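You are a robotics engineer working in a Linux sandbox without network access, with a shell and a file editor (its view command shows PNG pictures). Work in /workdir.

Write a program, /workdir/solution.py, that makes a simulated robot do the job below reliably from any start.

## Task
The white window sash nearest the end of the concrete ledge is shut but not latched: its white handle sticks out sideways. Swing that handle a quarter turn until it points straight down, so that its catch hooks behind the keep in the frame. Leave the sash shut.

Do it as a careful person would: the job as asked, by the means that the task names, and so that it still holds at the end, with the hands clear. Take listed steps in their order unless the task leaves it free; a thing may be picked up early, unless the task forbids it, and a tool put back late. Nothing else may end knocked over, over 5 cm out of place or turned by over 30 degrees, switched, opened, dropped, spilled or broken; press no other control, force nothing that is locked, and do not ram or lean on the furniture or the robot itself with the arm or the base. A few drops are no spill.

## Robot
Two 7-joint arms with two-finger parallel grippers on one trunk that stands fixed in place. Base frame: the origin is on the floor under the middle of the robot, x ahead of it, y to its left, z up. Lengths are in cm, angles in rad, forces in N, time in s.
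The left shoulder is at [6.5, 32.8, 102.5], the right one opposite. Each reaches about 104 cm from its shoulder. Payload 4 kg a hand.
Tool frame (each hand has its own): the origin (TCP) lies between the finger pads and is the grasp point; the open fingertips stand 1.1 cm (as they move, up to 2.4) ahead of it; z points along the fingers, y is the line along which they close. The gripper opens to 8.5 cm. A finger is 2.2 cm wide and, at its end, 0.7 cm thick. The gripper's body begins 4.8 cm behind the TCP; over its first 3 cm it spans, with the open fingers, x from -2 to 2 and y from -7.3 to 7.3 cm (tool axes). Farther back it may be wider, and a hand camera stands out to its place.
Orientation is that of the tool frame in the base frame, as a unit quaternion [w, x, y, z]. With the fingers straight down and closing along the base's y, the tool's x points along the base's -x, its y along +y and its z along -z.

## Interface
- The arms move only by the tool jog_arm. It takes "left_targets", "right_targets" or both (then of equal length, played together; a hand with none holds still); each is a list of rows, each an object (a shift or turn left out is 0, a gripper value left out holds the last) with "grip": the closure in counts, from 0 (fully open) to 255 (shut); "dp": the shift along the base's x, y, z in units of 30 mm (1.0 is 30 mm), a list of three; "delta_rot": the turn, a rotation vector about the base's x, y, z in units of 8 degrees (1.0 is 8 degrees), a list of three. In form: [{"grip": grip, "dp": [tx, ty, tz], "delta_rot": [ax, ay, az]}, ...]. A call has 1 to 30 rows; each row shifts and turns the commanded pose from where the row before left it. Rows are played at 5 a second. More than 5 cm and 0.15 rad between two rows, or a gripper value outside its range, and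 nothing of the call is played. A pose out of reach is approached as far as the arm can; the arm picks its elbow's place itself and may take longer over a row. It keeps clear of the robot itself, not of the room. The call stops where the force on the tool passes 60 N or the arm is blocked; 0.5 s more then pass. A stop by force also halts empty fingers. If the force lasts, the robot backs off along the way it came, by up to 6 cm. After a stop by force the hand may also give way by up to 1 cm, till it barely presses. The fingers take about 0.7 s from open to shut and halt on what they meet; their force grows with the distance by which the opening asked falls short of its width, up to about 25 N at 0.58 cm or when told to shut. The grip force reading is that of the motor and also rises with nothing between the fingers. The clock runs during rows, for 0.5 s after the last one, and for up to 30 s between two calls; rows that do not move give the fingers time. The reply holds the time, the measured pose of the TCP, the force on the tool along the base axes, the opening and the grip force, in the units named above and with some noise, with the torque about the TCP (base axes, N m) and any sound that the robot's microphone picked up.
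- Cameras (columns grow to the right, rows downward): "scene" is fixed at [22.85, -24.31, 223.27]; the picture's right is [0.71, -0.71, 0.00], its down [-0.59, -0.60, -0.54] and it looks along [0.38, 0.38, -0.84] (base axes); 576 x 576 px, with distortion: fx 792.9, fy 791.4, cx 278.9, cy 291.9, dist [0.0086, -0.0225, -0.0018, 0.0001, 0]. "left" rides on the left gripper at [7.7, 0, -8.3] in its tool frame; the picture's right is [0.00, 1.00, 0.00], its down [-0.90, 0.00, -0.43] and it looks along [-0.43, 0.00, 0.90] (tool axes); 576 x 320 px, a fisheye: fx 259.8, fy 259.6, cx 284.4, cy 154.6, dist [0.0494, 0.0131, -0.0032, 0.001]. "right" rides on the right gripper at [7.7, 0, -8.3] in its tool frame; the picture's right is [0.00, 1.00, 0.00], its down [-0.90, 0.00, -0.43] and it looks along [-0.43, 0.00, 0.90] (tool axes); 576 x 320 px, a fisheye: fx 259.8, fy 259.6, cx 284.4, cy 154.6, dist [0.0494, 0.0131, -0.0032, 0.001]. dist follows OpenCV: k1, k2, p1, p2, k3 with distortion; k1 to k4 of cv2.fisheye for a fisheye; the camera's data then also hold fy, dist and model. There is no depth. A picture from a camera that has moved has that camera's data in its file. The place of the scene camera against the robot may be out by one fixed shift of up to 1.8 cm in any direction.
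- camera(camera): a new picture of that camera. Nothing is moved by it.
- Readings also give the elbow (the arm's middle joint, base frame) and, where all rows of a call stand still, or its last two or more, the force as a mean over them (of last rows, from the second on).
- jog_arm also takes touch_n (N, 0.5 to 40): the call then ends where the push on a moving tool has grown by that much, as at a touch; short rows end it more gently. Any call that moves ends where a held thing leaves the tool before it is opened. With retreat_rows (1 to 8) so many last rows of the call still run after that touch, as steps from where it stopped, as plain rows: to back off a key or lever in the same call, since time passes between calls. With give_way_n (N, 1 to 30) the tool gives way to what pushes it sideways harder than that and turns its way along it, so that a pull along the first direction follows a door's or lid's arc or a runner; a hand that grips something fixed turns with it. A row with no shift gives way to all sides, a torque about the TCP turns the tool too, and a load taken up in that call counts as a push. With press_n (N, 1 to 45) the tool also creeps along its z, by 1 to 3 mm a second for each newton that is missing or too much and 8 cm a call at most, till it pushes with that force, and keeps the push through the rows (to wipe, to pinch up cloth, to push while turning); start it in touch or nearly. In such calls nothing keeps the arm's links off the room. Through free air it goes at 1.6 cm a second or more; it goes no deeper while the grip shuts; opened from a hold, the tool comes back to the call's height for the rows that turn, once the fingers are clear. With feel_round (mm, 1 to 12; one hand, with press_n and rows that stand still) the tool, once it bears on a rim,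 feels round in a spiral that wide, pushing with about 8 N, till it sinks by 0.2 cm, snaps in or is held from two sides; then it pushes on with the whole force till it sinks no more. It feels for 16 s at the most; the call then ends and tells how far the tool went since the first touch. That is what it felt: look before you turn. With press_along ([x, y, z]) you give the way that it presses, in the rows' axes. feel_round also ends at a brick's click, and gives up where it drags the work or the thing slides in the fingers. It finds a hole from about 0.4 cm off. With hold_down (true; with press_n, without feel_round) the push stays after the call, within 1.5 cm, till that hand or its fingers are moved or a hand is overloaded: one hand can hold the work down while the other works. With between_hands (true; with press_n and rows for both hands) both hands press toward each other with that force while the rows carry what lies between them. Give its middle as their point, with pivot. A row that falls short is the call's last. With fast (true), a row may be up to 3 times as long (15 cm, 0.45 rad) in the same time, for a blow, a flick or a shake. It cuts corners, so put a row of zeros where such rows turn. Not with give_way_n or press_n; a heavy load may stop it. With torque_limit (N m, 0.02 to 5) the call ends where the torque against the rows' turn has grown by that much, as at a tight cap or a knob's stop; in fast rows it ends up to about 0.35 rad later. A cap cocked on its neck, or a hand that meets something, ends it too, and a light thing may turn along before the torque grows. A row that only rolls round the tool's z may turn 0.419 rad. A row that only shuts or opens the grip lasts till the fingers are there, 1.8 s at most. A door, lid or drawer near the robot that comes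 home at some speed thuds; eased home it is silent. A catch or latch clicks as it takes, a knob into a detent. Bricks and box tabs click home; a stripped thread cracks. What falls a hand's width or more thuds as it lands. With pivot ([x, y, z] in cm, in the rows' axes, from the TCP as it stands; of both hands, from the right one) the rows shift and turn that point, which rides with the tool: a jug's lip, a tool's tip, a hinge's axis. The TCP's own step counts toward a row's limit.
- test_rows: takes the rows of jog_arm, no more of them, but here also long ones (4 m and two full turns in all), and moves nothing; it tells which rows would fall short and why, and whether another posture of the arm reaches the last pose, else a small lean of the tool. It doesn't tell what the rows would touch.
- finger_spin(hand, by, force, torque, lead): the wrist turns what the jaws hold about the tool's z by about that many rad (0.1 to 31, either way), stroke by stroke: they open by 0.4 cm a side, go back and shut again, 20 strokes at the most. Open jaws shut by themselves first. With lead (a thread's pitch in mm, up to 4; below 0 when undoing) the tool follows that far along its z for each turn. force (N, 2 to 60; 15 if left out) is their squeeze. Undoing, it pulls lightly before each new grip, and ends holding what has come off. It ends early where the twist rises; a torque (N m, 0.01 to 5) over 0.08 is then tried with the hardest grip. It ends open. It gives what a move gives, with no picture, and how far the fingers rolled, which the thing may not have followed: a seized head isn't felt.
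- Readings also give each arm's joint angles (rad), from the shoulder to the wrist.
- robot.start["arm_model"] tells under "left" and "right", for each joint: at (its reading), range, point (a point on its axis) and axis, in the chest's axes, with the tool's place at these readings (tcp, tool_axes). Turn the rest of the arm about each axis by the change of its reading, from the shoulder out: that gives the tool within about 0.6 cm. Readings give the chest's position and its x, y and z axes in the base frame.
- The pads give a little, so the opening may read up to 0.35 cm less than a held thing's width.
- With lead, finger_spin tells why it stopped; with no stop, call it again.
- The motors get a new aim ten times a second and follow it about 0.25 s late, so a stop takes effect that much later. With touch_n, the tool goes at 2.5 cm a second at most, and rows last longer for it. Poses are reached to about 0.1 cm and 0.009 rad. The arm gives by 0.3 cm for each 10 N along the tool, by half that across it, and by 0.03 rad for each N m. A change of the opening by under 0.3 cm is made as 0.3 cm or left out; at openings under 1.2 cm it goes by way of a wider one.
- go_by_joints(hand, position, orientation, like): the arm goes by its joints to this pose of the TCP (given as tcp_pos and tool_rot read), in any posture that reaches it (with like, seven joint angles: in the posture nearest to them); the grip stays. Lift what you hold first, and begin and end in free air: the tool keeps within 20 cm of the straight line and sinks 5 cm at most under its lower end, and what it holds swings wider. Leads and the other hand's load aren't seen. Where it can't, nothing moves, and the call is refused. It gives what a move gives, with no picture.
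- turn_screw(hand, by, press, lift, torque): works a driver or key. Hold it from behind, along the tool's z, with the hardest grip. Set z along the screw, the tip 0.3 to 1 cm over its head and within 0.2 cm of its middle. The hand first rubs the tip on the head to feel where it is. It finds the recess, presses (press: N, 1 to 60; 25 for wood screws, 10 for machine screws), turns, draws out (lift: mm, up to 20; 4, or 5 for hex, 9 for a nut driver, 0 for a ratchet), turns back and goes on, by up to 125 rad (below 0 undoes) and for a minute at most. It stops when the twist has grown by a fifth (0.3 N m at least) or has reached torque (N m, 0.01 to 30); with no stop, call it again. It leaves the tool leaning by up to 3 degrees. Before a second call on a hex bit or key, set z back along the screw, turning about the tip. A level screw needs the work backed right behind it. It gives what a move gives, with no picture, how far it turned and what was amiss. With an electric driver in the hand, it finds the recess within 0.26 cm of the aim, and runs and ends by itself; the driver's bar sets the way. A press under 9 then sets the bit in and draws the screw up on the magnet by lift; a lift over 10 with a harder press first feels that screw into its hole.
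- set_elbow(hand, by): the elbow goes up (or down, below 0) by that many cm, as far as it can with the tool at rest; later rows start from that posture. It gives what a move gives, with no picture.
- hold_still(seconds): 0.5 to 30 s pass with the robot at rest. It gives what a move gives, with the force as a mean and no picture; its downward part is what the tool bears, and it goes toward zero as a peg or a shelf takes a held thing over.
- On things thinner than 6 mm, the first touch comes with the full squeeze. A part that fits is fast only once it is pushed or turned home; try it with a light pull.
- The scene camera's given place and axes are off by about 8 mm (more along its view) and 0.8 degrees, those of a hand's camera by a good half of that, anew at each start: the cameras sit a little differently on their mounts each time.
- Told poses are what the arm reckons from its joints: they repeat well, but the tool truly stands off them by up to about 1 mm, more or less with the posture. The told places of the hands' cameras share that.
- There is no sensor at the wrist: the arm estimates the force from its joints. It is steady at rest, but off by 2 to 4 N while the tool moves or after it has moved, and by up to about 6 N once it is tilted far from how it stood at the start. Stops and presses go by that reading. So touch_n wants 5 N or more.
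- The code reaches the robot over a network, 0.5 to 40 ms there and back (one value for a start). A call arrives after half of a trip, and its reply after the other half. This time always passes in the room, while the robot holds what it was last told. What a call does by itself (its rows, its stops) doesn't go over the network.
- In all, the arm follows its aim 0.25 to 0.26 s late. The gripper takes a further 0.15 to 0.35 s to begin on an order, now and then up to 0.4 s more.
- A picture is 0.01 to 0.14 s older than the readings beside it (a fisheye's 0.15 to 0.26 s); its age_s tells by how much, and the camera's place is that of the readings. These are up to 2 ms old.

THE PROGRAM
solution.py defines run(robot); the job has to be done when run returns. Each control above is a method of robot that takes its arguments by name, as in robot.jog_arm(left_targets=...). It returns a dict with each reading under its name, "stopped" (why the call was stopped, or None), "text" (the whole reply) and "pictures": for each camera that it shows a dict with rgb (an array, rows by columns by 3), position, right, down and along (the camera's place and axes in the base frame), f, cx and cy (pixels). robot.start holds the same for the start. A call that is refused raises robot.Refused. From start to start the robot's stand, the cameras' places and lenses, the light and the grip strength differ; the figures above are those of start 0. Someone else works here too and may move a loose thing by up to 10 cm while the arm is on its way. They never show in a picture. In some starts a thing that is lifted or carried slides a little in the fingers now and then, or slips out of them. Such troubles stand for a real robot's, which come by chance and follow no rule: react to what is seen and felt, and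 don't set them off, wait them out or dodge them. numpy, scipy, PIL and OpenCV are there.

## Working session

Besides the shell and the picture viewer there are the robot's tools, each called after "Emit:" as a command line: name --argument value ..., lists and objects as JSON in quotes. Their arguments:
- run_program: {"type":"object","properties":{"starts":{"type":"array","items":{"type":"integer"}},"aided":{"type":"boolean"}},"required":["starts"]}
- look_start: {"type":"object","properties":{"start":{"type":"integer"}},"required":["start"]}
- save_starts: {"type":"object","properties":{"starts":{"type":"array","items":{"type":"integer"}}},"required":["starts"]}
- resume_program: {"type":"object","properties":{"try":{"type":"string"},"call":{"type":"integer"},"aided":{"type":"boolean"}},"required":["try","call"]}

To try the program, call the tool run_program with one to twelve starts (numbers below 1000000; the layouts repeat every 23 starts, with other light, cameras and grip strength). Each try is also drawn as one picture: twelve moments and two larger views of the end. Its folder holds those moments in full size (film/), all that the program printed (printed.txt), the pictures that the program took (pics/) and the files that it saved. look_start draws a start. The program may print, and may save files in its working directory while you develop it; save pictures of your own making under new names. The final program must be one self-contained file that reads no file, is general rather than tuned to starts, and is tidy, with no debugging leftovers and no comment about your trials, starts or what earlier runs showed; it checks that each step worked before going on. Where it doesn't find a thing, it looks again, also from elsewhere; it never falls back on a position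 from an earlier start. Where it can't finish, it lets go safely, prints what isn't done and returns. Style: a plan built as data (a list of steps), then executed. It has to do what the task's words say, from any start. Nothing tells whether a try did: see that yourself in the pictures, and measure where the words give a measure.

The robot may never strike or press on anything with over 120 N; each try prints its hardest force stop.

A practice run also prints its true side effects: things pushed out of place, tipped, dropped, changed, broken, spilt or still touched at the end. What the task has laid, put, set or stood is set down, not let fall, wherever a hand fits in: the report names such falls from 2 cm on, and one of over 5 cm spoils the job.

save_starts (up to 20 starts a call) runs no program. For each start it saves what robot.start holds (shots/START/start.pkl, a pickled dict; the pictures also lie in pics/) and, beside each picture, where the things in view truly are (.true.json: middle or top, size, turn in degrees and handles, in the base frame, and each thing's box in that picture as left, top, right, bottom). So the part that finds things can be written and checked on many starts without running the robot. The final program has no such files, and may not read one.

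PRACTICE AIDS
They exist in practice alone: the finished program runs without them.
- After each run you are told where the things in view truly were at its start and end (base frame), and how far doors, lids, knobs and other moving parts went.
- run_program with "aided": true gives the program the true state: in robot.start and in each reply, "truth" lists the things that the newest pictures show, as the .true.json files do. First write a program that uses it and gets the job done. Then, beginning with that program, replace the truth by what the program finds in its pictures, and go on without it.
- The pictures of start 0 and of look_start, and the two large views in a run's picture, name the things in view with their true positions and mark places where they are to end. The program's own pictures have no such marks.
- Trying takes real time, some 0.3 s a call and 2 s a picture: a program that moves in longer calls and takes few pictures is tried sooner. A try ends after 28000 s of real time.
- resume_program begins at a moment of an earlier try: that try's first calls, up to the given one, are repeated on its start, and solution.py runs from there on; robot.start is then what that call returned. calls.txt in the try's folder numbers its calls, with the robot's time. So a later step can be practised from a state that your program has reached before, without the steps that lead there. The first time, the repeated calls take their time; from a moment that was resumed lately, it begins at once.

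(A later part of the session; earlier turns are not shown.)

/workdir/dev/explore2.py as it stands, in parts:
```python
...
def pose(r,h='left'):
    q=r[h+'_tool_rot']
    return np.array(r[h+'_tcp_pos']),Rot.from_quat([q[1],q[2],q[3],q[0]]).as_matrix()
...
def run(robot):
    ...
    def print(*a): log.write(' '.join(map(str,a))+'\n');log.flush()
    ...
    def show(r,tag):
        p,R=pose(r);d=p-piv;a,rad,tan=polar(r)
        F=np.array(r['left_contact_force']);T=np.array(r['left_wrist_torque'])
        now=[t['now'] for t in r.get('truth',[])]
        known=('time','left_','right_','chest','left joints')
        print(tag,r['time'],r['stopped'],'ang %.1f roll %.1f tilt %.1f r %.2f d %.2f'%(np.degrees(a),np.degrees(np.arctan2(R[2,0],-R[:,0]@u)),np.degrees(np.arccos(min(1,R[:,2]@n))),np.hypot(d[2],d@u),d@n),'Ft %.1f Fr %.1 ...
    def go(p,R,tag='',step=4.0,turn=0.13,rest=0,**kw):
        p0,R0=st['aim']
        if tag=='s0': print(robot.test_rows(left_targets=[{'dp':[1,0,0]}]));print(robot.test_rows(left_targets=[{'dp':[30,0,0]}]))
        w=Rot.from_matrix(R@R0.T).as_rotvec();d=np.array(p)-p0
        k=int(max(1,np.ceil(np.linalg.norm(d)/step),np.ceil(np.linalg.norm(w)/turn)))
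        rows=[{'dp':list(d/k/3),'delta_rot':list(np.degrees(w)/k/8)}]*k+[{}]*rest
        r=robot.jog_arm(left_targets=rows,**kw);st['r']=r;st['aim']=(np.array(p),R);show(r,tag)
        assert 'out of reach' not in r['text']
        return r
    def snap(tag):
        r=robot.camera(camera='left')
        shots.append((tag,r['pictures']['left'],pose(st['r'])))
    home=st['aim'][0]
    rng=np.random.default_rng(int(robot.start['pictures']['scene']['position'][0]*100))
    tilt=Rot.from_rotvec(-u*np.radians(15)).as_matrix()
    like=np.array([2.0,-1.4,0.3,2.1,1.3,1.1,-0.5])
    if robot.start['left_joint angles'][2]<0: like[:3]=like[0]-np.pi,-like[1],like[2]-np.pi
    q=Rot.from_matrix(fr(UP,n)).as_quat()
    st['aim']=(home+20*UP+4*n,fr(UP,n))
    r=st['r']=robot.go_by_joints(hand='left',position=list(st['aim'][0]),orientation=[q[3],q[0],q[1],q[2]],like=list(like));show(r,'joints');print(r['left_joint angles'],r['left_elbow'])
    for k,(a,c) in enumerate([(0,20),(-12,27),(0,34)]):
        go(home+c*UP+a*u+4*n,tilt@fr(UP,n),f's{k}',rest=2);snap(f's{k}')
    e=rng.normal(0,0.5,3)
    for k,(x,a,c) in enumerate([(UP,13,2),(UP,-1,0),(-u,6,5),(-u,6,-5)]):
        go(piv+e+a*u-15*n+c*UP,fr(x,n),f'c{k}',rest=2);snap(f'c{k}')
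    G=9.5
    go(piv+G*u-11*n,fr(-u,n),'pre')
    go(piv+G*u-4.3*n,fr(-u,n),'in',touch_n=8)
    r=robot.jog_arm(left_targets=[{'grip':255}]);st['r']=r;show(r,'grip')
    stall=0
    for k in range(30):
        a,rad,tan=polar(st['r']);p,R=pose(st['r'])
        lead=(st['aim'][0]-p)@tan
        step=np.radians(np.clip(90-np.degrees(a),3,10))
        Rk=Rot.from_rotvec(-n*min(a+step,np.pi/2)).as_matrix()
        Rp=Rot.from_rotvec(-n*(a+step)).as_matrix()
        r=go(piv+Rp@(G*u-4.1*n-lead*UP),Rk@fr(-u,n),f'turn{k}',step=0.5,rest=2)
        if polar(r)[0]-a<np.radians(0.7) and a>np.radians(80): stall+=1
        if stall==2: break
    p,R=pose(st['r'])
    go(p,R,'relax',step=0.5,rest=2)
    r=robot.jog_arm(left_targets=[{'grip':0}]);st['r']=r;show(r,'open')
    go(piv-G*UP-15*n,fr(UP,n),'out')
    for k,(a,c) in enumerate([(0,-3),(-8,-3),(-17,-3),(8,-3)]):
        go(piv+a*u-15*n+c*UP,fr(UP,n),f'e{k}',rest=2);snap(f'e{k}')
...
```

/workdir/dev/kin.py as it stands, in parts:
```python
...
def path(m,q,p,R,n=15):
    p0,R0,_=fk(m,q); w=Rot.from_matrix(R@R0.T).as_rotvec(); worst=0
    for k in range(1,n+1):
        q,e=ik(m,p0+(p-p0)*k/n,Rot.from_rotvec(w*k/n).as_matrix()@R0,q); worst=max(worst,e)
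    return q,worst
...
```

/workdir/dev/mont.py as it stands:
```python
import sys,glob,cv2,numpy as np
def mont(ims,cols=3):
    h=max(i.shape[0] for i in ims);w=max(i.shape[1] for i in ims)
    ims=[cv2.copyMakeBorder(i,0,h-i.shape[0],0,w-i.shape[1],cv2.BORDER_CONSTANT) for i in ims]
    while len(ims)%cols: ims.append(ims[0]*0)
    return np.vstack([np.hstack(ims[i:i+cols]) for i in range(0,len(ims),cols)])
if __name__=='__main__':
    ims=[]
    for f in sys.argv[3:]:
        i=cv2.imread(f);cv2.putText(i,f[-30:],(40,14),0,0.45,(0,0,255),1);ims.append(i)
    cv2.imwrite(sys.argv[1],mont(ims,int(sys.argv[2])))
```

Emit:
run_program --starts '[1,3]' --aided true

```text
start 1: the program ran to its end; ended at 31 s after 8 calls; force stops 0; side effects: none; picture: runs/008_start1/film.png
truly, at the start (base frame, cm): left window handle middle [78.2, 3.4, 138.8], turned to 90.0 degrees (shut 0.0, open 90.0)
truly, at the end (base frame, cm): left window handle middle [78.2, 3.4, 138.8], turned to 90.0 degrees (shut 0.0, open 90.0); left window sash middle [98.4, 13.1, 148.5], turned to 0.0 degrees (shut 0.0, open 80.0)
truly, parts that move: left window handle turns from 0 (shut) to 90 (open) degrees: 90 at the start, 90 to 90 on the way, 90 at the end; left window sash turns from 0 (shut) to 80 (open) degrees: 0 at the start, 0 to 0 on the way, 0 at the end

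start 3: the program ran to its end; ended at 34 s after 8 calls; force stops 0; side effects: none; picture: runs/008_start3/film.png
truly, at the start (base frame, cm): left window handle middle [71.1, -3.6, 138.8], turned to 90.0 degrees (shut 0.0, open 90.0)
truly, at the end (base frame, cm): left window handle middle [71.1, -3.6, 138.8], turned to 90.0 degrees (shut 0.0, open 90.0); left window sash middle [91.4, 6.0, 148.5], turned to 0.0 degrees (shut 0.0, open 80.0)
truly, parts that move: left window handle turns from 0 (shut) to 90 (open) degrees: 90 at the start, 90 to 90 on the way, 90 at the end; left window sash turns from 0 (shut) to 80 (open) degrees: 0 at the start, 0 to 0 on the way, 0 at the end
```

```bash
cd /workdir; for s in 1 3; do cat runs/008_start$s/log.txt | cut -c1-320; done
```

```text
a 12.8 None [40.19, 30.75, 132.88] [-2.21  0.8  -2.13  2.06 -0.91  0.7   1.55] [-13.  56. 132.] []
a2 13.5 None [40.19, 30.74, 132.88] [-2.21  0.8  -2.13  2.06 -0.91  0.7   1.55] [-13.  56. 132.] []
elbow 18.4 None [40.17, 30.73, 132.92] [-1.49  1.34 -2.65  2.07  1.08  0.75 -0.34] [  8.  74. 112.] ['left hand out of reach, approached as far as the arm can: row 1']
a3 19.2 None [40.18, 30.69, 132.96] [-1.51  1.33 -2.64  2.07  1.07  0.73 -0.32] [  7.  74. 113.] []
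b 24.5 None [65.68, 21.44, 138.77] [-0.9   0.29 -0.84  1.52  1.66 -0.84 -1.39] [ 13.  42. 143.] []
b2 25.2 None [65.69, 21.43, 138.77] [-0.9   0.29 -0.84  1.52  1.66 -0.84 -1.39] [ 13.  42. 143.] []
c 30.0 None [72.74, 14.38, 138.79] [-0.7   0.54 -1.1   1.32  2.01 -0.45  0.03] [ 21.  47. 139.] []
c2 30.9 None [72.71, 14.36, 138.81] [-0.7   0.52 -1.07  1.32  1.98 -0.47  0.04] [ 21.  47. 139.] []
a 11.8 None [40.24, 30.71, 132.97] [ 0.71 -0.66  0.98  2.11  2.02 -0.88 -1.43] [-13.  50. 136.] []
a2 12.5 None [40.25, 30.71, 132.97] [ 0.71 -0.66  0.98  2.11  2.02 -0.88 -1.43] [-13.  50. 136.] []
elbow 15.4 None [40.24, 30.71, 132.99] [ 1.15 -1.06  0.78  2.1   2.98 -0.42 -2.34] [ -8.  67. 123.] ['left hand out of reach, approached as far as the arm can: row 1']
a3 23.7 None [40.23, 30.65, 132.91] [ 1.29 -1.16  0.68  2.1   0.37  0.45  0.28] [ -4.  70. 120.] []
b 26.8 None [58.62, 14.3, 138.75] [ 1.94 -0.79  1.07  1.78  1.19  0.21 -0.49] [ 17.  60. 132.] []
b2 27.9 None [58.59, 14.33, 138.79] [ 1.94 -0.79  1.07  1.78  1.17  0.21 -0.48] [ 17.  60. 132.] []
c 33.6 None [65.66, 7.27, 138.82] [ 2.24 -0.67  1.41  1.6   0.99  0.08  1.24] [ 23.  52. 136.] []
c2 34.4 None [65.65, 7.26, 138.83] [ 2.24 -0.67  1.41  1.6   0.99  0.08  1.24] [ 23.  52. 136.] []
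```

```bash
cd /workdir; python3 - <<'EOF'
s=open('dev/explore2.py').read()
s=s.replace("like=np.array([2.0,-1.4,0.3,2.1,1.3,1.1,-0.5])","like=np.array([1.2,-0.9,0.85,2.0,0.0,0.6,0.6])")
s=s.replace("        if tag=='s0': print(robot.test_rows(left_targets=[{'dp':[1,0,0]}]));print(robot.test_rows(left_targets=[{'dp':[30,0,0]}]))\n","")
s=s.replace("print(r['left_joint angles'],r['left_elbow'])\n","r=st['r']=robot.set_elbow(hand='left',by=114-r['left_elbow'][2]);show(r,'elbow');st['aim']=pose(r)\n")
s=s.replace("G*u-4.1*n","G*u-4.0*n")
open('solution.py','w').write(s)
EOF
cp solution.py dev/explore3.py
```

```text
(no output)
```

Emit:
run_program --starts '[1,4,5,6,7,8,9,10,11,12,23,29]' --aided true

```text
start 1: the program ran to its end; ended at 71 s after 43 calls; force stops 0; side effects: none; picture: runs/009_start1/film.png
truly, at the start (base frame, cm): left window handle middle [78.2, 3.4, 138.8], turned to 90.0 degrees (shut 0.0, open 90.0)
truly, at the end (base frame, cm): left window handle middle [75.2, 0.5, 134.7], turned to 0.0 degrees (shut 0.0, open 90.0); left window sash middle [98.4, 13.1, 148.5], turned to 0.0 degrees (shut 0.0, open 80.0)
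truly, parts that move: left window handle turns from 0 (shut) to 90 (open) degrees: 90 at the start, -0 to 90 on the way, 0 at the end; right window handle turns from 0 (shut) to 90 (open) degrees: 0 at the start, 0 to 0 on the way, 0 at the end; left window sash turns from 0 (shut) to 80 (open) degrees: 0 at the start, 0 to 0 on the way, 0 at the end

start 4: the program ran to its end; ended at 70 s after 42 calls; force stops 0; side effects: none; picture: runs/009_start4/film.png
truly, at the start (base frame, cm): left window handle middle [78.2, 3.4, 138.8], turned to 90.0 degrees (shut 0.0, open 90.0)
truly, at the end (base frame, cm): left window handle middle [75.2, 0.5, 134.7], turned to 0.0 degrees (shut 0.0, open 90.0); left window sash middle [98.4, 13.1, 148.5], turned to 0.1 degrees (shut 0.0, open 80.0)
truly, parts that move: left window handle turns from 0 (shut) to 90 (open) degrees: 90 at the start, -0 to 90 on the way, 0 at the end; right window handle turns from 0 (shut) to 90 (open) degrees: 0 at the start, 0 to 0 on the way, 0 at the end; left window sash turns from 0 (shut) to 80 (open) degrees: 0 at the start, 0 to 0.1 on the way, 0.1 at the end

start 5: the program ran to its end; ended at 66 s after 42 calls; force stops 0; side effects: none; picture: runs/009_start5/film.png
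truly, at the start (base frame, cm): left window handle middle [74.7, -0.1, 138.8], turned to 90.0 degrees (shut 0.0, open 90.0)
truly, at the end (base frame, cm): left window handle middle [71.7, -3.1, 134.7], turned to 0.0 degrees (shut 0.0, open 90.0); left window sash middle [94.9, 9.6, 148.5], turned to 0.0 degrees (shut 0.0, open 80.0)
truly, parts that move: left window handle turns from 0 (shut) to 90 (open) degrees: 90 at the start, -0 to 90 on the way, 0 at the end; right window handle turns from 0 (shut) to 90 (open) degrees: 0 at the start, 0 to 0 on the way, 0 at the end; left window sash turns from 0 (shut) to 80 (open) degrees: 0 at the start, 0 to 0 on the way, 0 at the end

start 6: the program ran to its end; ended at 63 s after 42 calls; force stops 0; side effects: none; picture: runs/009_start6/film.png
truly, at the start (base frame, cm): left window handle middle [71.1, -3.6, 138.8], turned to 90.0 degrees (shut 0.0, open 90.0)
truly, at the end (base frame, cm): left window handle middle [68.2, -6.6, 134.7], turned to 0.0 degrees (shut 0.0, open 90.0); left window sash middle [91.4, 6.0, 148.5], turned to 0.0 degrees (shut 0.0, open 80.0)
truly, parts that move: left window handle turns from 0 (shut) to 90 (open) degrees: 90 at the start, -0 to 90 on the way, 0 at the end; right window handle turns from 0 (shut) to 90 (open) degrees: 0 at the start, 0 to 0 on the way, 0 at the end; left window sash turns from 0 (shut) to 80 (open) degrees: 0 at the start, 0 to 0 on the way, 0 at the end

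start 7: the program ran to its end; ended at 71 s after 43 calls; force stops 0; side effects: none; picture: runs/009_start7/film.png
truly, at the start (base frame, cm): left window handle middle [78.2, 3.4, 138.8], turned to 90.0 degrees (shut 0.0, open 90.0)
truly, at the end (base frame, cm): left window handle middle [75.2, 0.5, 134.7], turned to 0.0 degrees (shut 0.0, open 90.0); left window sash middle [98.4, 13.1, 148.5], turned to 0.0 degrees (shut 0.0, open 80.0)
truly, parts that move: left window handle turns from 0 (shut) to 90 (open) degrees: 90 at the start, -0 to 90 on the way, 0 at the end; right window handle turns from 0 (shut) to 90 (open) degrees: 0 at the start, 0 to 0 on the way, 0 at the end; left window sash turns from 0 (shut) to 80 (open) degrees: 0 at the start, 0 to 0 on the way, 0 at the end

start 8: the program ran to its end; ended at 62 s after 42 calls; force stops 0; side effects: none; picture: runs/009_start8/film.png
truly, at the start (base frame, cm): left window handle middle [74.7, -0.1, 138.8], turned to 90.0 degrees (shut 0.0, open 90.0)
truly, at the end (base frame, cm): left window handle middle [71.7, -3.1, 134.7], turned to 0.0 degrees (shut 0.0, open 90.0); left window sash middle [94.9, 9.6, 148.5], turned to 0.0 degrees (shut 0.0, open 80.0)
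truly, parts that move: left window handle turns from 0 (shut) to 90 (open) degrees: 90 at the start, -0 to 90 on the way, 0 at the end; right window handle turns from 0 (shut) to 90 (open) degrees: 0 at the start, 0 to 0 on the way, 0 at the end; left window sash turns from 0 (shut) to 80 (open) degrees: 0 at the start, 0 to 0 on the way, 0 at the end

start 9: the program ran to its end; ended at 70 s after 43 calls; force stops 0; side effects: none; picture: runs/009_start9/film.png
truly, at the start (base frame, cm): left window handle middle [78.2, 3.4, 138.8], turned to 90.0 degrees (shut 0.0, open 90.0)
truly, at the end (base frame, cm): left window handle middle [75.2, 0.5, 134.7], turned to 0.0 degrees (shut 0.0, open 90.0); left window sash middle [98.4, 13.1, 148.5], turned to 0.0 degrees (shut 0.0, open 80.0)
truly, parts that move: left window handle turns from 0 (shut) to 90 (open) degrees: 90 at the start, -0 to 90 on the way, 0 at the end; right window handle turns from 0 (shut) to 90 (open) degrees: 0 at the start, 0 to 0 on the way, 0 at the end; left window sash turns from 0 (shut) to 80 (open) degrees: 0 at the start, 0 to 0 on the way, 0 at the end

start 10: the program ran to its end; ended at 62 s after 42 calls; force stops 0; side effects: none; picture: runs/009_start10/film.png
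truly, at the start (base frame, cm): left window handle middle [74.7, -0.1, 138.8], turned to 90.0 degrees (shut 0.0, open 90.0)
truly, at the end (base frame, cm): left window handle middle [71.7, -3.0, 134.7], turned to 0.0 degrees (shut 0.0, open 90.0); left window sash middle [94.9, 9.6, 148.5], turned to 0.0 degrees (shut 0.0, open 80.0)
truly, parts that move: left window handle turns from 0 (shut) to 90 (open) degrees: 90 at the start, -0 to 90 on the way, 0 at the end; right window handle turns from 0 (shut) to 90 (open) degrees: 0 at the start, 0 to 0 on the way, 0 at the end; left window sash turns from 0 (shut) to 80 (open) degrees: 0 at the start, 0 to 0.1 on the way, 0 at the end

start 11: the program ran to its end; ended at 70 s after 43 calls; force stops 0; side effects: none; picture: runs/009_start11/film.png
truly, at the start (base frame, cm): left window handle middle [78.2, 3.4, 138.8], turned to 90.0 degrees (shut 0.0, open 90.0)
truly, at the end (base frame, cm): left window handle middle [75.2, 0.5, 134.7], turned to 0.0 degrees (shut 0.0, open 90.0); left window sash middle [98.4, 13.1, 148.5], turned to 0.0 degrees (shut 0.0, open 80.0)
truly, parts that move: left window handle turns from 0 (shut) to 90 (open) degrees: 90 at the start, -0 to 90 on the way, 0 at the end; right window handle turns from 0 (shut) to 90 (open) degrees: 0 at the start, 0 to 0 on the way, 0 at the end; left window sash turns from 0 (shut) to 80 (open) degrees: 0 at the start, 0 to 0.1 on the way, 0 at the end

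start 12: the program ran to its end; ended at 62 s after 42 calls; force stops 0; side effects: none; picture: runs/009_start12/film.png
truly, at the start (base frame, cm): left window handle middle [74.7, -0.1, 138.8], turned to 90.0 degrees (shut 0.0, open 90.0)
truly, at the end (base frame, cm): left window handle middle [71.7, -3.0, 134.7], turned to 0.0 degrees (shut 0.0, open 90.0); left window sash middle [94.9, 9.6, 148.5], turned to 0.0 degrees (shut 0.0, open 80.0)
truly, parts that move: left window handle turns from 0 (shut) to 90 (open) degrees: 90 at the start, -0 to 90 on the way, 0 at the end; right window handle turns from 0 (shut) to 90 (open) degrees: 0 at the start, 0 to 0 on the way, 0 at the end; left window sash turns from 0 (shut) to 80 (open) degrees: 0 at the start, 0 to 0 on the way, 0 at the end

start 23: the program ran to its end; ended at 63 s after 42 calls; force stops 0; side effects: none; picture: runs/009_start23/film.png
truly, at the start (base frame, cm): left window handle middle [71.1, -3.6, 138.8], turned to 90.0 degrees (shut 0.0, open 90.0)
truly, at the end (base frame, cm): left window handle middle [68.2, -6.6, 134.7], turned to 0.0 degrees (shut 0.0, open 90.0); left window sash middle [91.4, 6.0, 148.5], turned to 0.0 degrees (shut 0.0, open 80.0)
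truly, parts that move: left window handle turns from 0 (shut) to 90 (open) degrees: 90 at the start, -0 to 90 on the way, 0 at the end; right window handle turns from 0 (shut) to 90 (open) degrees: 0 at the start, 0 to 0 on the way, 0 at the end; left window sash turns from 0 (shut) to 80 (open) degrees: 0 at the start, 0 to 0 on the way, 0 at the end

start 29: the program ran to its end; ended at 65 s after 43 calls; force stops 0; side effects: none; picture: runs/009_start29/film.png
truly, at the start (base frame, cm): left window handle middle [71.1, -3.6, 138.8], turned to 90.0 degrees (shut 0.0, open 90.0)
truly, at the end (base frame, cm): left window handle middle [68.2, -6.6, 134.7], turned to 0.0 degrees (shut 0.0, open 90.0); left window sash middle [91.4, 6.0, 148.5], turned to 0.0 degrees (shut 0.0, open 80.0)
truly, parts that move: left window handle turns from 0 (shut) to 90 (open) degrees: 90 at the start, 0 to 90 on the way, 0 at the end; right window handle turns from 0 (shut) to 90 (open) degrees: 0 at the start, 0 to 0 on the way, 0 at the end; left window sash turns from 0 (shut) to 80 (open) degrees: 0 at the start, 0 to 0 on the way, 0 at the end
```

```bash
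cd /workdir; for s in 1 6; do cat runs/009_start$s/log.txt | grep -v "turn[1-35-7] " | cut -c1-230; done; for d in runs/009*; do grep -E "^(elbow|turn5|turn9)" $d/log.txt | cut -c1-200; done
```

```text
joints 12.8 None ang 120.1 roll 90.3 tilt 0.2 r 6.85 d -49.61 Ft -0.4 Fr -0.9 Fn 1.8 Tn -0.16 w 8.53 [90.0] lead 0.04 [-2.2  0.8 -2.1  2.1 -0.9  0.7  1.5] [-13.  56. 132.] []
elbow 17.4 None ang 120.3 roll 90.3 tilt 0.1 r 6.83 d -49.61 Ft -0.2 Fr -1.3 Fn 0.9 Tn -0.21 w 8.53 [90.0] lead 0.02 [-1.6  1.3 -2.6  2.1  0.9  0.6 -0.2] [  3.  73. 115.] []
s0 19.1 None ang 120.4 roll 89.6 tilt 15.3 r 6.84 d -49.60 Ft 0.9 Fr 0.2 Fn 1.4 Tn -0.19 w 8.53 [90.0] lead 0.01 [-1.7  1.4 -2.4  2.3  1.3  0.2 -0.4] [  0.  74. 112.] []
s1 20.9 None ang -175.9 roll 89.8 tilt 15.0 r 15.52 d -49.53 Ft 2.0 Fr -0.4 Fn -0.1 Tn -0.19 w 8.53 [90.0, 0.0] lead 0.01 [-2.   1.  -2.7  2.3  1.1 -0.  -0.6] [-11.  65. 124.] []
s2 22.6 None ang -112.9 roll 89.8 tilt 15.0 r 8.79 d -49.62 Ft 1.3 Fr 1.2 Fn 1.6 Tn -0.18 w 8.53 [90.0, 0.0] lead -0.04 [-1.5  1.2 -2.6  1.9  1.1  0.5 -0.3] [  7.  72. 118.] []
c0 25.7 None ang -12.7 roll 89.8 tilt 0.1 r 13.29 d -15.02 Ft -0.2 Fr 2.7 Fn 1.6 Tn -0.23 w 8.53 [90.0, 0.0, 0.0] lead -0.09 [-0.6  1.1 -2.1  1.1  1.2  0.6  0.1] [ 35.  56. 122.] []
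c1 27.4 None ang -134.9 roll 89.8 tilt 0.2 r 1.31 d -15.04 Ft 0.4 Fr -1.9 Fn 2.3 Tn -0.25 w 8.53 [90.0, 0.0] lead 0.02 [-0.8  0.8 -1.8  1.5  1.3  0.2 -0.5] [ 26.  54. 133.] []
c2 31.0 None ang -44.3 roll -0.5 tilt 0.1 r 8.46 d -15.02 Ft -1.0 Fr 0.8 Fn 1.6 Tn -0.20 w 8.53 [90.0, 0.0] lead -0.10 [-0.6  1.  -2.1  1.2  1.4  0.7  1.4] [ 35.  54. 125.] []
c3 32.5 None ang 34.2 roll -0.5 tilt 0.1 r 7.21 d -15.06 Ft -0.5 Fr -0.2 Fn 2.3 Tn -0.21 w 8.53 [90.0, 0.0] lead -0.08 [-0.7  1.1 -2.   1.5  1.6  0.5  1.2] [ 34.  59. 120.] []
pre 33.5 None ang 0.3 roll -0.5 tilt 0.4 r 9.53 d -10.95 Ft -0.3 Fr 0.9 Fn 1.5 Tn -0.19 w 8.53 [90.0, 0.0] lead -0.05 [-0.5  1.1 -2.1  1.2  1.4  0.6  1.5] [ 38.  54. 120.] []
in 36.6 None ang 0.6 roll -0.5 tilt 0.1 r 9.50 d -4.29 Ft -0.7 Fr 0.1 Fn 2.8 Tn -0.31 w 8.53 [90.0, 0.0] lead -0.10 [-0.4  1.1 -2.   1.   1.4  0.6  1.6] [ 41.  48. 120.] []
grip 38.4 None ang 0.1 roll -0.3 tilt 0.0 r 9.48 d -4.29 Ft -3.3 Fr -0.6 Fn 2.6 Tn -0.52 w 1.63 [90.0, 0.0] lead -0.01 [-0.4  1.1 -2.   1.   1.4  0.6  1.6] [ 41.  48. 120.] []
turn0 40.1 None ang 6.0 roll 8.7 tilt 0.5 r 9.41 d -4.26 Ft -10.7 Fr 2.2 Fn -1.5 Tn 0.38 w 1.77 [84.2, -0.0] lead 0.67 [-0.4  1.2 -2.   1.   1.4  0.6  1.4] [ 41.  48. 120.] []
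turn4 47.0 None ang 43.2 roll 43.1 tilt 1.0 r 9.51 d -4.23 Ft -18.0 Fr -1.6 Fn 2.5 Tn -0.12 w 1.63 [47.1, 0.0] lead 1.12 [-0.4  1.1 -1.8  1.2  1.6  0.4  0.5] [ 40.  51. 120.] []
turn8 53.8 None ang 81.4 roll 81.4 tilt 1.5 r 9.51 d -4.23 Ft -14.5 Fr -7.2 Fn -0.3 Tn -0.06 w 1.63 [9.0, -0.0] lead 1.43 [-0.4  1.2 -1.9  1.4  2.1  0.5 -0.6] [ 42.  50. 117.] []
turn9 55.3 None ang 89.4 roll 89.6 tilt 1.1 r 9.52 d -4.25 Ft -14.4 Fr -5.9 Fn -1.2 Tn -0.01 w 1.67 [0.9, -0.0] lead 1.54 [-0.4  1.3 -2.   1.5  2.1  0.6 -0.8] [ 42.  49. 116.] []
turn10 56.7 None ang 90.2 roll 90.0 tilt 1.3 r 9.53 d -4.26 Ft -18.2 Fr -6.4 Fn 0.3 Tn -0.26 w 1.63 [0.1, -0.0] lead 1.90 [-0.4  1.3 -2.   1.5  2.1  0.6 -0.8] [ 42.  49. 116.] []
turn11 57.8 None ang 90.3 roll 90.0 tilt 1.5 r 9.53 d -4.26 Ft -22.1 Fr -6.3 Fn 0.5 Tn -0.20 w 1.63 [-0.0, -0.0] lead 2.38 [-0.4  1.3 -2.   1.5  2.2  0.6 -0.8] [ 42.  49. 116.] []
turn12 58.9 None ang 90.3 roll 90.0 tilt 1.9 r 9.53 d -4.26 Ft -25.6 Fr -7.6 Fn 2.9 Tn -0.18 w 1.63 [-0.0, -0.0] lead 2.87 [-0.4  1.3 -2.   1.5  2.2  0.6 -0.8] [ 42.  49. 116.] []
relax 61.0 None ang 90.2 roll 90.0 tilt 1.9 r 9.54 d -4.25 Ft -2.5 Fr -4.3 Fn 3.0 Tn -0.31 w 1.63 [0.0, 0.0] lead 0.01 [-0.4  1.3 -2.   1.5  2.2  0.6 -0.8] [ 43.  49. 116.] []
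open 62.7 None ang 90.1 roll 89.5 tilt 1.8 r 9.64 d -4.21 Ft -0.7 Fr 1.5 Fn -0.1 Tn -0.12 w 8.53 [0.0, 0.0] lead 0.02 [-0.4  1.3 -2.   1.5  2.2  0.6 -0.8] [ 43.  49. 116.] []
out 63.9 None ang 89.5 roll 89.8 tilt 0.2 r 9.50 d -14.95 Ft -2.2 Fr -0.8 Fn 2.3 Tn -0.11 w 8.53 [0.0, 0.0] lead 0.08 [-0.6  1.3 -2.1  1.7  2.1  0.6 -0.8] [ 37.  58. 116.] []
e0 65.2 None ang 90.4 roll 89.9 tilt 0.1 r 3.05 d -14.96 Ft -0.8 Fr -0.2 Fn 1.4 Tn -0.13 w 8.53 [0.0, 0.0] lead -0.02 [-0.6  1.1 -2.1  1.6  1.8  0.6 -0.7] [ 36.  56. 121.] []
e1 66.7 None ang 159.3 roll 89.9 tilt 0.1 r 8.60 d -14.94 Ft -1.2 Fr -0.6 Fn 2.1 Tn -0.17 w 8.53 [0.0, 0.0] lead 0.02 [-0.6  1.1 -2.1  1.7  2.1  0.7 -1. ] [ 36.  54. 123.] []
e2 68.2 None ang 169.9 roll 89.9 tilt 0.1 r 17.25 d -14.92 Ft 1.5 Fr -1.1 Fn 2.3 Tn -0.18 w 8.53 [0.0] lead 0.02 [-0.4  1.  -2.1  1.8  2.2  0.9 -1.2] [ 37.  48. 127.] []
e3 70.6 None ang 20.5 roll 89.9 tilt 0.1 r 8.61 d -14.96 Ft -1.9 Fr 0.7 Fn 2.4 Tn -0.16 w 8.53 [0.0, 0.0, 0.0] lead 0.00 [-0.6  1.2 -2.2  1.4  1.6  0.6 -0.3] [ 37.  57. 117.] []
joints 5.5 None ang 41.4 roll 90.0 tilt 0.3 r 8.89 d -49.59 Ft 1.0 Fr 0.7 Fn 1.3 Tn -0.23 w 8.51 [90.0] lead 0.04 [ 0.7 -0.7  1.   2.1 -1.1  0.9  1.7] [-13.  50. 136.] []
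elbow 10.4 None ang 41.4 roll 90.0 tilt 0.1 r 8.84 d -49.60 Ft 0.5 Fr 1.9 Fn 1.6 Tn -0.66 w 8.51 [90.0] lead 0.03 [ 1.5 -1.3  0.6  2.1  0.8  0.6 -0.1] [  2.  73. 115.] []
s0 11.9 None ang 42.0 roll 90.1 tilt 14.7 r 8.84 d -49.65 Ft 0.9 Fr 1.4 Fn 3.0 Tn -0.29 w 8.51 [90.0] lead -0.06 [ 1.4 -1.3  0.7  2.3  1.1  0.1 -0.3] [ -0.  73. 113.] []
s1 13.7 None ang -169.1 roll 90.0 tilt 15.2 r 5.48 d -49.55 Ft -2.4 Fr -0.7 Fn 2.1 Tn -0.33 w 8.51 [90.0, 0.0] lead 0.08 [ 1.1 -1.   0.4  2.3  0.8 -0.  -0.5] [-11.  65. 124.] []
s2 15.4 None ang -50.6 roll 90.0 tilt 15.2 r 10.47 d -49.57 Ft 2.9 Fr -1.8 Fn 3.3 Tn -0.18 w 8.51 [90.0, 0.0] lead -0.05 [ 1.5 -1.2  0.5  1.9  0.9  0.4 -0.3] [  5.  72. 119.] []
c0 18.2 None ang -12.4 roll 90.0 tilt 0.2 r 13.23 d -15.44 Ft 2.1 Fr 1.1 Fn 1.5 Tn -0.37 w 8.51 [90.0, 0.0, 0.0] lead -0.10 [ 2.3 -0.8  1.2  1.4  1.   0.3 -0.2] [ 28.  55. 131.] []
c1 19.9 None ang -141.7 roll 90.0 tilt 0.1 r 1.37 d -15.44 Ft -2.0 Fr -1.0 Fn 2.3 Tn -0.45 w 8.51 [90.0, 0.0] lead 0.02 [ 2.1 -0.4  1.4  1.7  0.9 -0.1 -0.5] [ 14.  45. 142.] []
c2 23.5 None ang -44.2 roll -0.0 tilt 0.2 r 8.29 d -15.44 Ft 0.8 Fr -1.0 Fn 1.4 Tn -0.45 w 8.51 [90.0, 0.0] lead -0.16 [ 2.4 -0.8  1.1  1.5  1.4  0.5  1. ] [ 28.  53. 132.] []
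c3 25.2 None ang 35.4 roll -0.1 tilt 0.3 r 7.23 d -15.48 Ft 1.8 Fr 2.3 Fn 2.1 Tn -0.27 w 8.51 [90.0, 0.0] lead -0.08 [ 2.3 -0.9  1.2  1.8  2.   0.4  0.5] [ 30.  56. 128.] []
pre 26.5 None ang 0.8 roll -0.1 tilt 0.3 r 9.51 d -10.98 Ft 2.1 Fr -0.5 Fn 2.6 Tn -0.28 w 8.51 [90.0, 0.0] lead -0.13 [ 2.5 -0.9  1.3  1.5  1.6  0.4  0.9] [ 32.  53. 129.] []
in 29.7 None ang 1.1 roll -0.1 tilt 0.3 r 9.56 d -4.24 Ft 1.8 Fr 0.3 Fn 1.7 Tn -0.41 w 8.51 [90.0, 0.0] lead -0.19 [ 2.7 -0.9  1.4  1.3  1.5  0.4  1.1] [ 36.  48. 128.] []
grip 31.9 None ang -0.0 roll -0.1 tilt 0.4 r 9.56 d -4.31 Ft -2.1 Fr 1.3 Fn 3.5 Tn -0.57 w 1.65 [90.0, 0.0] lead 0.00 [ 2.7 -0.9  1.4  1.3  1.5  0.4  1. ] [ 36.  47. 128.] []
turn0 33.7 None ang 7.0 roll 8.5 tilt 0.7 r 9.55 d -4.26 Ft -8.3 Fr 1.0 Fn -1.6 Tn 0.09 w 1.71 [83.0, -0.0] lead 0.49 [ 2.7 -0.9  1.4  1.3  1.6  0.3  0.8] [ 36.  48. 128.] []
turn4 40.6 None ang 43.2 roll 43.2 tilt 1.1 r 9.55 d -4.26 Ft -15.1 Fr -2.3 Fn 0.0 Tn -0.54 w 1.65 [46.9, -0.0] lead 1.13 [ 2.7 -1.1  1.3  1.5  2.1  0.5 -0.1] [ 40.  48. 122.] []
turn8 47.5 None ang 81.1 roll 81.5 tilt 1.3 r 9.55 d -4.26 Ft -15.1 Fr -2.1 Fn -3.5 Tn -0.38 w 1.68 [8.9, -0.0] lead 1.47 [ 2.8 -1.3  1.1  1.6  2.3  0.8 -0.8] [ 45.  44. 115.] []
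turn9 49.0 None ang 89.4 roll 89.9 tilt 1.4 r 9.57 d -4.27 Ft -15.9 Fr -2.0 Fn -3.5 Tn -0.16 w 1.68 [0.6, -0.0] lead 1.57 [ 2.9 -1.3  1.   1.7  2.4  0.9 -0.9] [ 45.  43. 114.] []
turn10 50.3 None ang 90.0 roll 90.1 tilt 1.4 r 9.54 d -4.26 Ft -18.9 Fr -2.0 Fn -4.6 Tn -0.25 w 1.65 [-0.0, -0.0] lead 1.96 [ 2.9 -1.3  1.   1.7  2.4  0.9 -0.9] [ 45.  43. 114.] []
turn11 51.5 None ang 90.0 roll 90.0 tilt 1.7 r 9.54 d -4.26 Ft -23.3 Fr -2.5 Fn -5.2 Tn -0.25 w 1.65 [-0.0, -0.0] lead 2.46 [ 2.9 -1.3  1.   1.7  2.4  0.9 -0.9] [ 45.  42. 114.] []
relax 53.4 None ang 90.0 roll 90.0 tilt 1.9 r 9.54 d -4.26 Ft -3.7 Fr -2.4 Fn 2.1 Tn -0.40 w 1.65 [-0.0, 0.0] lead 0.01 [ 2.9 -1.3  1.   1.7  2.4  0.9 -0.9] [ 45.  43. 114.] []
open 55.1 None ang 90.2 roll 90.0 tilt 1.9 r 9.70 d -4.21 Ft -2.3 Fr -0.8 Fn 0.8 Tn -0.15 w 8.48 [0.0, 0.0] lead -0.02 [ 2.9 -1.3  1.   1.7  2.4  0.9 -0.9] [ 45.  43. 114.] []
out 56.2 None ang 89.5 roll 90.0 tilt 0.2 r 9.68 d -15.01 Ft -0.6 Fr -0.1 Fn 2.3 Tn -0.55 w 8.51 [0.0, 0.0] lead 0.09 [ 2.7 -1.3  0.9  2.   2.3  1.  -1. ] [ 42.  51. 114.] []
e0 57.6 None ang 89.2 roll 90.0 tilt 0.1 r 3.10 d -15.00 Ft 0.5 Fr 2.8 Fn 1.5 Tn -0.35 w 8.51 [0.0, 0.0] lead 0.04 [ 2.7 -1.2  0.8  1.8  2.1  1.  -0.9] [ 41.  50. 119.] []
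e1 59.1 None ang 158.4 roll 90.0 tilt 0.1 r 8.57 d -15.00 Ft -0.7 Fr -1.6 Fn 1.2 Tn -0.61 w 8.51 [0.0, 0.0] lead 0.16 [ 2.8 -1.1  0.9  1.9  2.2  1.1 -1.1] [ 41.  45. 122.] []
e2 60.7 None ang 169.6 roll 90.0 tilt 0.1 r 17.28 d -15.03 Ft -0.4 Fr 1.9 Fn 1.3 Tn -0.49 w 8.51 [0.0] lead 0.13 [ 2.9 -0.9  1.   1.9  2.2  1.2 -1.4] [ 38.  40. 129.] []
e3 63.0 None ang 21.2 roll 90.0 tilt 0.1 r 8.71 d -14.98 Ft 0.6 Fr 0.7 Fn 1.8 Tn -0.30 w 8.51 [0.0, 0.0, 0.0] lead -0.10 [ 2.5 -1.2  0.9  1.7  1.9  0.7 -0.7] [ 38.  55. 119.] []
elbow 17.4 None ang 120.3 roll 90.3 tilt 0.1 r 6.83 d -49.61 Ft -0.2 Fr -1.3 Fn 0.9 Tn -0.21 w 8.53 [90.0] lead 0.02 [-1.6  1.3 -2.6  2.1  0.9  0.6 -0.2] [  3.  73. 115.] []
turn5 48.7 None ang 52.9 roll 52.7 tilt 1.0 r 9.50 d -4.26 Ft -16.1 Fr -2.6 Fn 2.1 Tn -0.13 w 1.63 [37.4, -0.0] lead 1.17 [-0.5  1.1 -1.8  1.3  1.7  0.3  0.1] [ 39.  51. 121.] []
turn9 55.3 None ang 89.4 roll 89.6 tilt 1.1 r 9.52 d -4.25 Ft -14.4 Fr -5.9 Fn -1.2 Tn -0.01 w 1.67 [0.9, -0.0] lead 1.54 [-0.4  1.3 -2.   1.5  2.1  0.6 -0.8] [ 42.  49. 116.] []
elbow 10.3 None ang 74.4 roll 90.0 tilt 0.1 r 6.01 d -49.70 Ft -0.7 Fr 1.0 Fn -1.0 Tn -0.05 w 8.53 [90.0] lead 0.01 [ 1.5 -1.3  0.6  2.1  0.8  0.6 -0.1] [  2.  73. 115.] []
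turn5 41.2 None ang 51.5 roll 52.2 tilt 1.2 r 9.33 d -4.31 Ft -17.4 Fr -5.2 Fn 0.4 Tn -0.71 w 1.65 [37.4, 0.0] lead 1.41 [ 2.7 -1.1  1.3  1.5  2.   0.4 -0.2] [ 40.  50. 121.] []
turn9 48.0 None ang 89.2 roll 89.9 tilt 1.6 r 9.22 d -4.30 Ft -16.1 Fr -6.1 Fn -2.8 Tn -0.07 w 1.65 [-0.0, -0.0] lead 1.79 [ 2.8 -1.3  1.1  1.6  2.3  0.8 -0.9] [ 44.  46. 114.] ['heard: thud']
elbow 17.4 None ang 120.8 roll 90.0 tilt 0.1 r 6.80 d -49.57 Ft -0.3 Fr -2.5 Fn -0.5 Tn -0.08 w 8.51 [90.0] lead -0.03 [-1.6  1.3 -2.6  2.1  0.9  0.6 -0.2] [  4.  73. 114.] []
turn5 48.5 None ang 53.1 roll 53.3 tilt 1.1 r 9.47 d -4.29 Ft -14.0 Fr -3.8 Fn 0.4 Tn 0.18 w 1.63 [37.0, -0.0] lead 1.15 [-0.5  1.1 -1.7  1.3  1.7  0.3  0.1] [ 38.  51. 122.] []
turn9 55.1 None ang 89.2 roll 89.4 tilt 1.3 r 9.52 d -4.29 Ft -12.6 Fr -4.1 Fn -2.7 Tn 0.40 w 1.68 [1.2, -0.0] lead 1.48 [-0.4  1.2 -1.9  1.5  2.1  0.6 -0.8] [ 42.  50. 117.] []
elbow 10.4 None ang 75.0 roll 89.9 tilt 0.2 r 6.06 d -49.65 Ft -1.5 Fr 1.8 Fn -1.9 Tn 0.21 w 8.52 [90.0] lead -0.00 [ 1.5 -1.3  0.6  2.1  0.8  0.6 -0.1] [  2.  73. 115.] []
turn5 41.2 None ang 53.3 roll 53.1 tilt 1.1 r 9.60 d -4.31 Ft -13.8 Fr -1.3 Fn -4.5 Tn 0.49 w 1.64 [37.3, -0.0] lead 1.11 [ 2.6 -1.1  1.3  1.5  2.   0.4 -0.2] [ 39.  50. 122.] []
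turn9 47.8 None ang 89.5 roll 89.5 tilt 1.5 r 9.68 d -4.31 Ft -13.7 Fr 1.2 Fn -7.6 Tn 0.56 w 1.68 [1.2, -0.0] lead 1.35 [ 2.8 -1.3  1.1  1.6  2.3  0.8 -0.9] [ 44.  46. 115.] []
elbow 10.4 None ang 41.2 roll 90.0 tilt 0.1 r 8.85 d -49.63 Ft 0.7 Fr 1.0 Fn -1.0 Tn -0.02 w 8.51 [90.0] lead 0.05 [ 1.5 -1.3  0.6  2.1  0.8  0.6 -0.1] [  2.  73. 115.] []
turn5 42.2 None ang 52.8 roll 53.2 tilt 1.0 r 9.46 d -4.24 Ft -14.9 Fr -3.1 Fn -4.7 Tn 0.07 w 1.64 [36.9, -0.0] lead 1.19 [ 2.7 -1.1  1.2  1.6  2.2  0.6 -0.3] [ 41.  48. 121.] []
turn9 49.1 None ang 89.4 roll 90.0 tilt 1.2 r 9.41 d -4.24 Ft -15.4 Fr -2.6 Fn -7.4 Tn 0.01 w 1.64 [0.4, -0.0] lead 1.58 [ 2.9 -1.3  1.   1.7  2.4  0.9 -0.9] [ 45.  43. 115.] []
elbow 10.4 None ang 41.5 roll 90.0 tilt 0.3 r 8.80 d -49.57 Ft 0.3 Fr 3.3 Fn 5.3 Tn -0.31 w 8.52 [90.0] lead 0.01 [ 1.5 -1.3  0.6  2.1  0.8  0.6 -0.2] [  2.  73. 115.] []
turn5 42.2 None ang 53.3 roll 53.4 tilt 0.7 r 9.41 d -4.21 Ft -15.0 Fr -2.7 Fn 2.1 Tn -0.32 w 1.63 [36.7, -0.0] lead 1.11 [ 2.7 -1.1  1.2  1.5  2.2  0.6 -0.3] [ 41.  48. 121.] []
turn9 48.9 None ang 89.1 roll 89.6 tilt 0.9 r 9.45 d -4.20 Ft -15.0 Fr -3.7 Fn -1.3 Tn -0.14 w 1.63 [0.9, -0.0] lead 1.54 [ 2.9 -1.3  1.   1.7  2.3  0.9 -0.9] [ 45.  43. 114.] []
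elbow 17.4 None ang 120.2 roll 89.9 tilt 0.0 r 6.82 d -49.59 Ft -0.4 Fr 1.6 Fn 0.9 Tn -0.06 w 8.52 [90.0] lead 0.02 [-1.6  1.3 -2.6  2.1  0.9  0.6 -0.2] [  4.  73. 114.] []
turn5 48.9 None ang 52.5 roll 52.7 tilt 1.0 r 9.51 d -4.34 Ft -12.8 Fr -2.0 Fn 1.0 Tn 0.03 w 1.64 [37.5, 0.0] lead 1.24 [-0.5  1.1 -1.7  1.3  1.7  0.3  0.1] [ 39.  51. 122.] []
turn9 55.9 None ang 89.5 roll 89.7 tilt 1.3 r 9.52 d -4.33 Ft -12.7 Fr -0.1 Fn -2.6 Tn 0.08 w 1.64 [0.7, -0.0] lead 1.61 [-0.4  1.2 -1.9  1.5  2.1  0.6 -0.8] [ 42.  50. 117.] []
elbow 10.4 None ang 75.5 roll 90.1 tilt 0.1 r 6.02 d -49.72 Ft 0.8 Fr 1.0 Fn -0.8 Tn 0.04 w 8.52 [90.0] lead 0.01 [ 1.5 -1.3  0.6  2.1  0.8  0.6 -0.1] [  2.  73. 115.] []
turn5 43.7 None ang 52.5 roll 52.5 tilt 1.2 r 9.52 d -4.17 Ft -13.2 Fr -1.6 Fn 0.7 Tn 0.01 w 1.63 [37.4, 0.0] lead 1.25 [ 2.6 -1.1  1.3  1.5  2.   0.4 -0.2] [ 39.  50. 122.] []
turn9 50.6 None ang 89.5 roll 90.0 tilt 1.5 r 9.53 d -4.16 Ft -14.4 Fr -0.7 Fn -3.7 Tn 0.33 w 1.63 [0.3, -0.0] lead 1.70 [ 2.8 -1.3  1.1  1.6  2.3  0.8 -0.9] [ 44.  46. 115.] ['heard: thud']
elbow 10.4 None ang 41.4 roll 90.0 tilt 0.1 r 8.84 d -49.60 Ft 0.5 Fr 1.9 Fn 1.6 Tn -0.66 w 8.51 [90.0] lead 0.03 [ 1.5 -1.3  0.6  2.1  0.8  0.6 -0.1] [  2.  73. 115.] []
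turn5 42.3 None ang 53.2 roll 53.1 tilt 1.2 r 9.54 d -4.29 Ft -16.4 Fr -2.8 Fn 1.7 Tn -0.17 w 1.65 [37.0, -0.0] lead 1.13 [ 2.7 -1.2  1.2  1.6  2.2  0.6 -0.3] [ 41.  48. 120.] []
turn9 49.0 None ang 89.4 roll 89.9 tilt 1.4 r 9.57 d -4.27 Ft -15.9 Fr -2.0 Fn -3.5 Tn -0.16 w 1.68 [0.6, -0.0] lead 1.57 [ 2.9 -1.3  1.   1.7  2.4  0.9 -0.9] [ 45.  43. 114.] []
elbow 17.4 None ang 120.2 roll 90.2 tilt 0.3 r 6.76 d -49.67 Ft -2.1 Fr -2.4 Fn 0.1 Tn -0.16 w 8.53 [90.0] lead 0.00 [-1.6  1.3 -2.6  2.1  0.9  0.6 -0.2] [  4.  73. 114.] []
turn5 48.5 None ang 52.8 roll 52.8 tilt 1.2 r 9.44 d -4.26 Ft -18.0 Fr -3.9 Fn 0.8 Tn -0.06 w 1.64 [37.1, 0.0] lead 1.20 [-0.5  1.1 -1.8  1.3  1.7  0.3  0.1] [ 39.  51. 121.] []
turn9 55.2 None ang 89.1 roll 89.4 tilt 1.5 r 9.45 d -4.24 Ft -15.5 Fr -6.9 Fn -2.9 Tn 0.04 w 1.64 [0.9, -0.0] lead 1.62 [-0.4  1.3 -2.   1.5  2.1  0.6 -0.8] [ 42.  49. 116.] []
elbow 10.4 None ang 74.9 roll 90.0 tilt 0.1 r 6.06 d -49.65 Ft -2.0 Fr -0.1 Fn -0.1 Tn -0.21 w 8.53 [90.0] lead 0.01 [ 1.5 -1.3  0.6  2.1  0.8  0.6 -0.1] [  2.  73. 115.] []
turn5 41.4 None ang 52.8 roll 52.9 tilt 0.9 r 9.49 d -4.20 Ft -16.2 Fr -2.3 Fn -1.2 Tn 0.01 w 1.64 [37.2, -0.0] lead 1.20 [ 2.7 -1.1  1.3  1.5  2.   0.4 -0.2] [ 40.  50. 121.] []
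turn9 48.1 None ang 89.4 roll 89.7 tilt 1.2 r 9.53 d -4.21 Ft -16.4 Fr -4.9 Fn -4.7 Tn -0.09 w 1.64 [0.7, -0.0] lead 1.54 [ 2.8 -1.3  1.1  1.6  2.2  0.8 -0.8] [ 44.  46. 115.] []
elbow 17.4 None ang 120.5 roll 90.0 tilt 0.1 r 6.80 d -49.62 Ft -0.2 Fr -2.2 Fn -3.9 Tn 0.30 w 8.51 [90.0] lead -0.01 [-1.6  1.3 -2.6  2.1  0.9  0.6 -0.2] [  3.  73. 114.] []
turn5 47.9 None ang 53.0 roll 53.0 tilt 1.0 r 9.51 d -4.24 Ft -17.0 Fr -3.7 Fn -4.4 Tn 0.64 w 1.65 [37.2, -0.0] lead 1.17 [-0.5  1.1 -1.8  1.3  1.7  0.3  0.1] [ 39.  51. 122.] []
turn9 54.5 None ang 89.2 roll 89.2 tilt 1.4 r 9.54 d -4.26 Ft -14.7 Fr -5.6 Fn -7.5 Tn 0.45 w 1.67 [1.2, -0.0] lead 1.58 [-0.4  1.2 -1.9  1.5  2.1  0.6 -0.8] [ 42.  50. 117.] []
```

```bash
cd /workdir; cat > dev/tagmont.py <<'EOF'
import sys,glob,pickle,cv2
sys.path.insert(0,'/workdir/dev')
from mont import mont
ims=[]
for d in sorted(glob.glob(sys.argv[2])):
    t,shots=pickle.load(open(d+'/shots.pkl','rb'))
    for tag,p,_ in shots:
        if tag in sys.argv[3:]:
            i=p['rgb'][...,::-1].copy();cv2.putText(i,d[-8:]+' '+tag,(40,310),0,0.5,(0,0,255),1);ims.append(i)
cv2.imwrite(sys.argv[1],mont(ims,3))
EOF
python3 dev/tagmont.py pics/a.png 'runs/009*' s1; python3 dev/tagmont.py pics/b.png 'runs/009*' e2
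```

```text
(no output)
```

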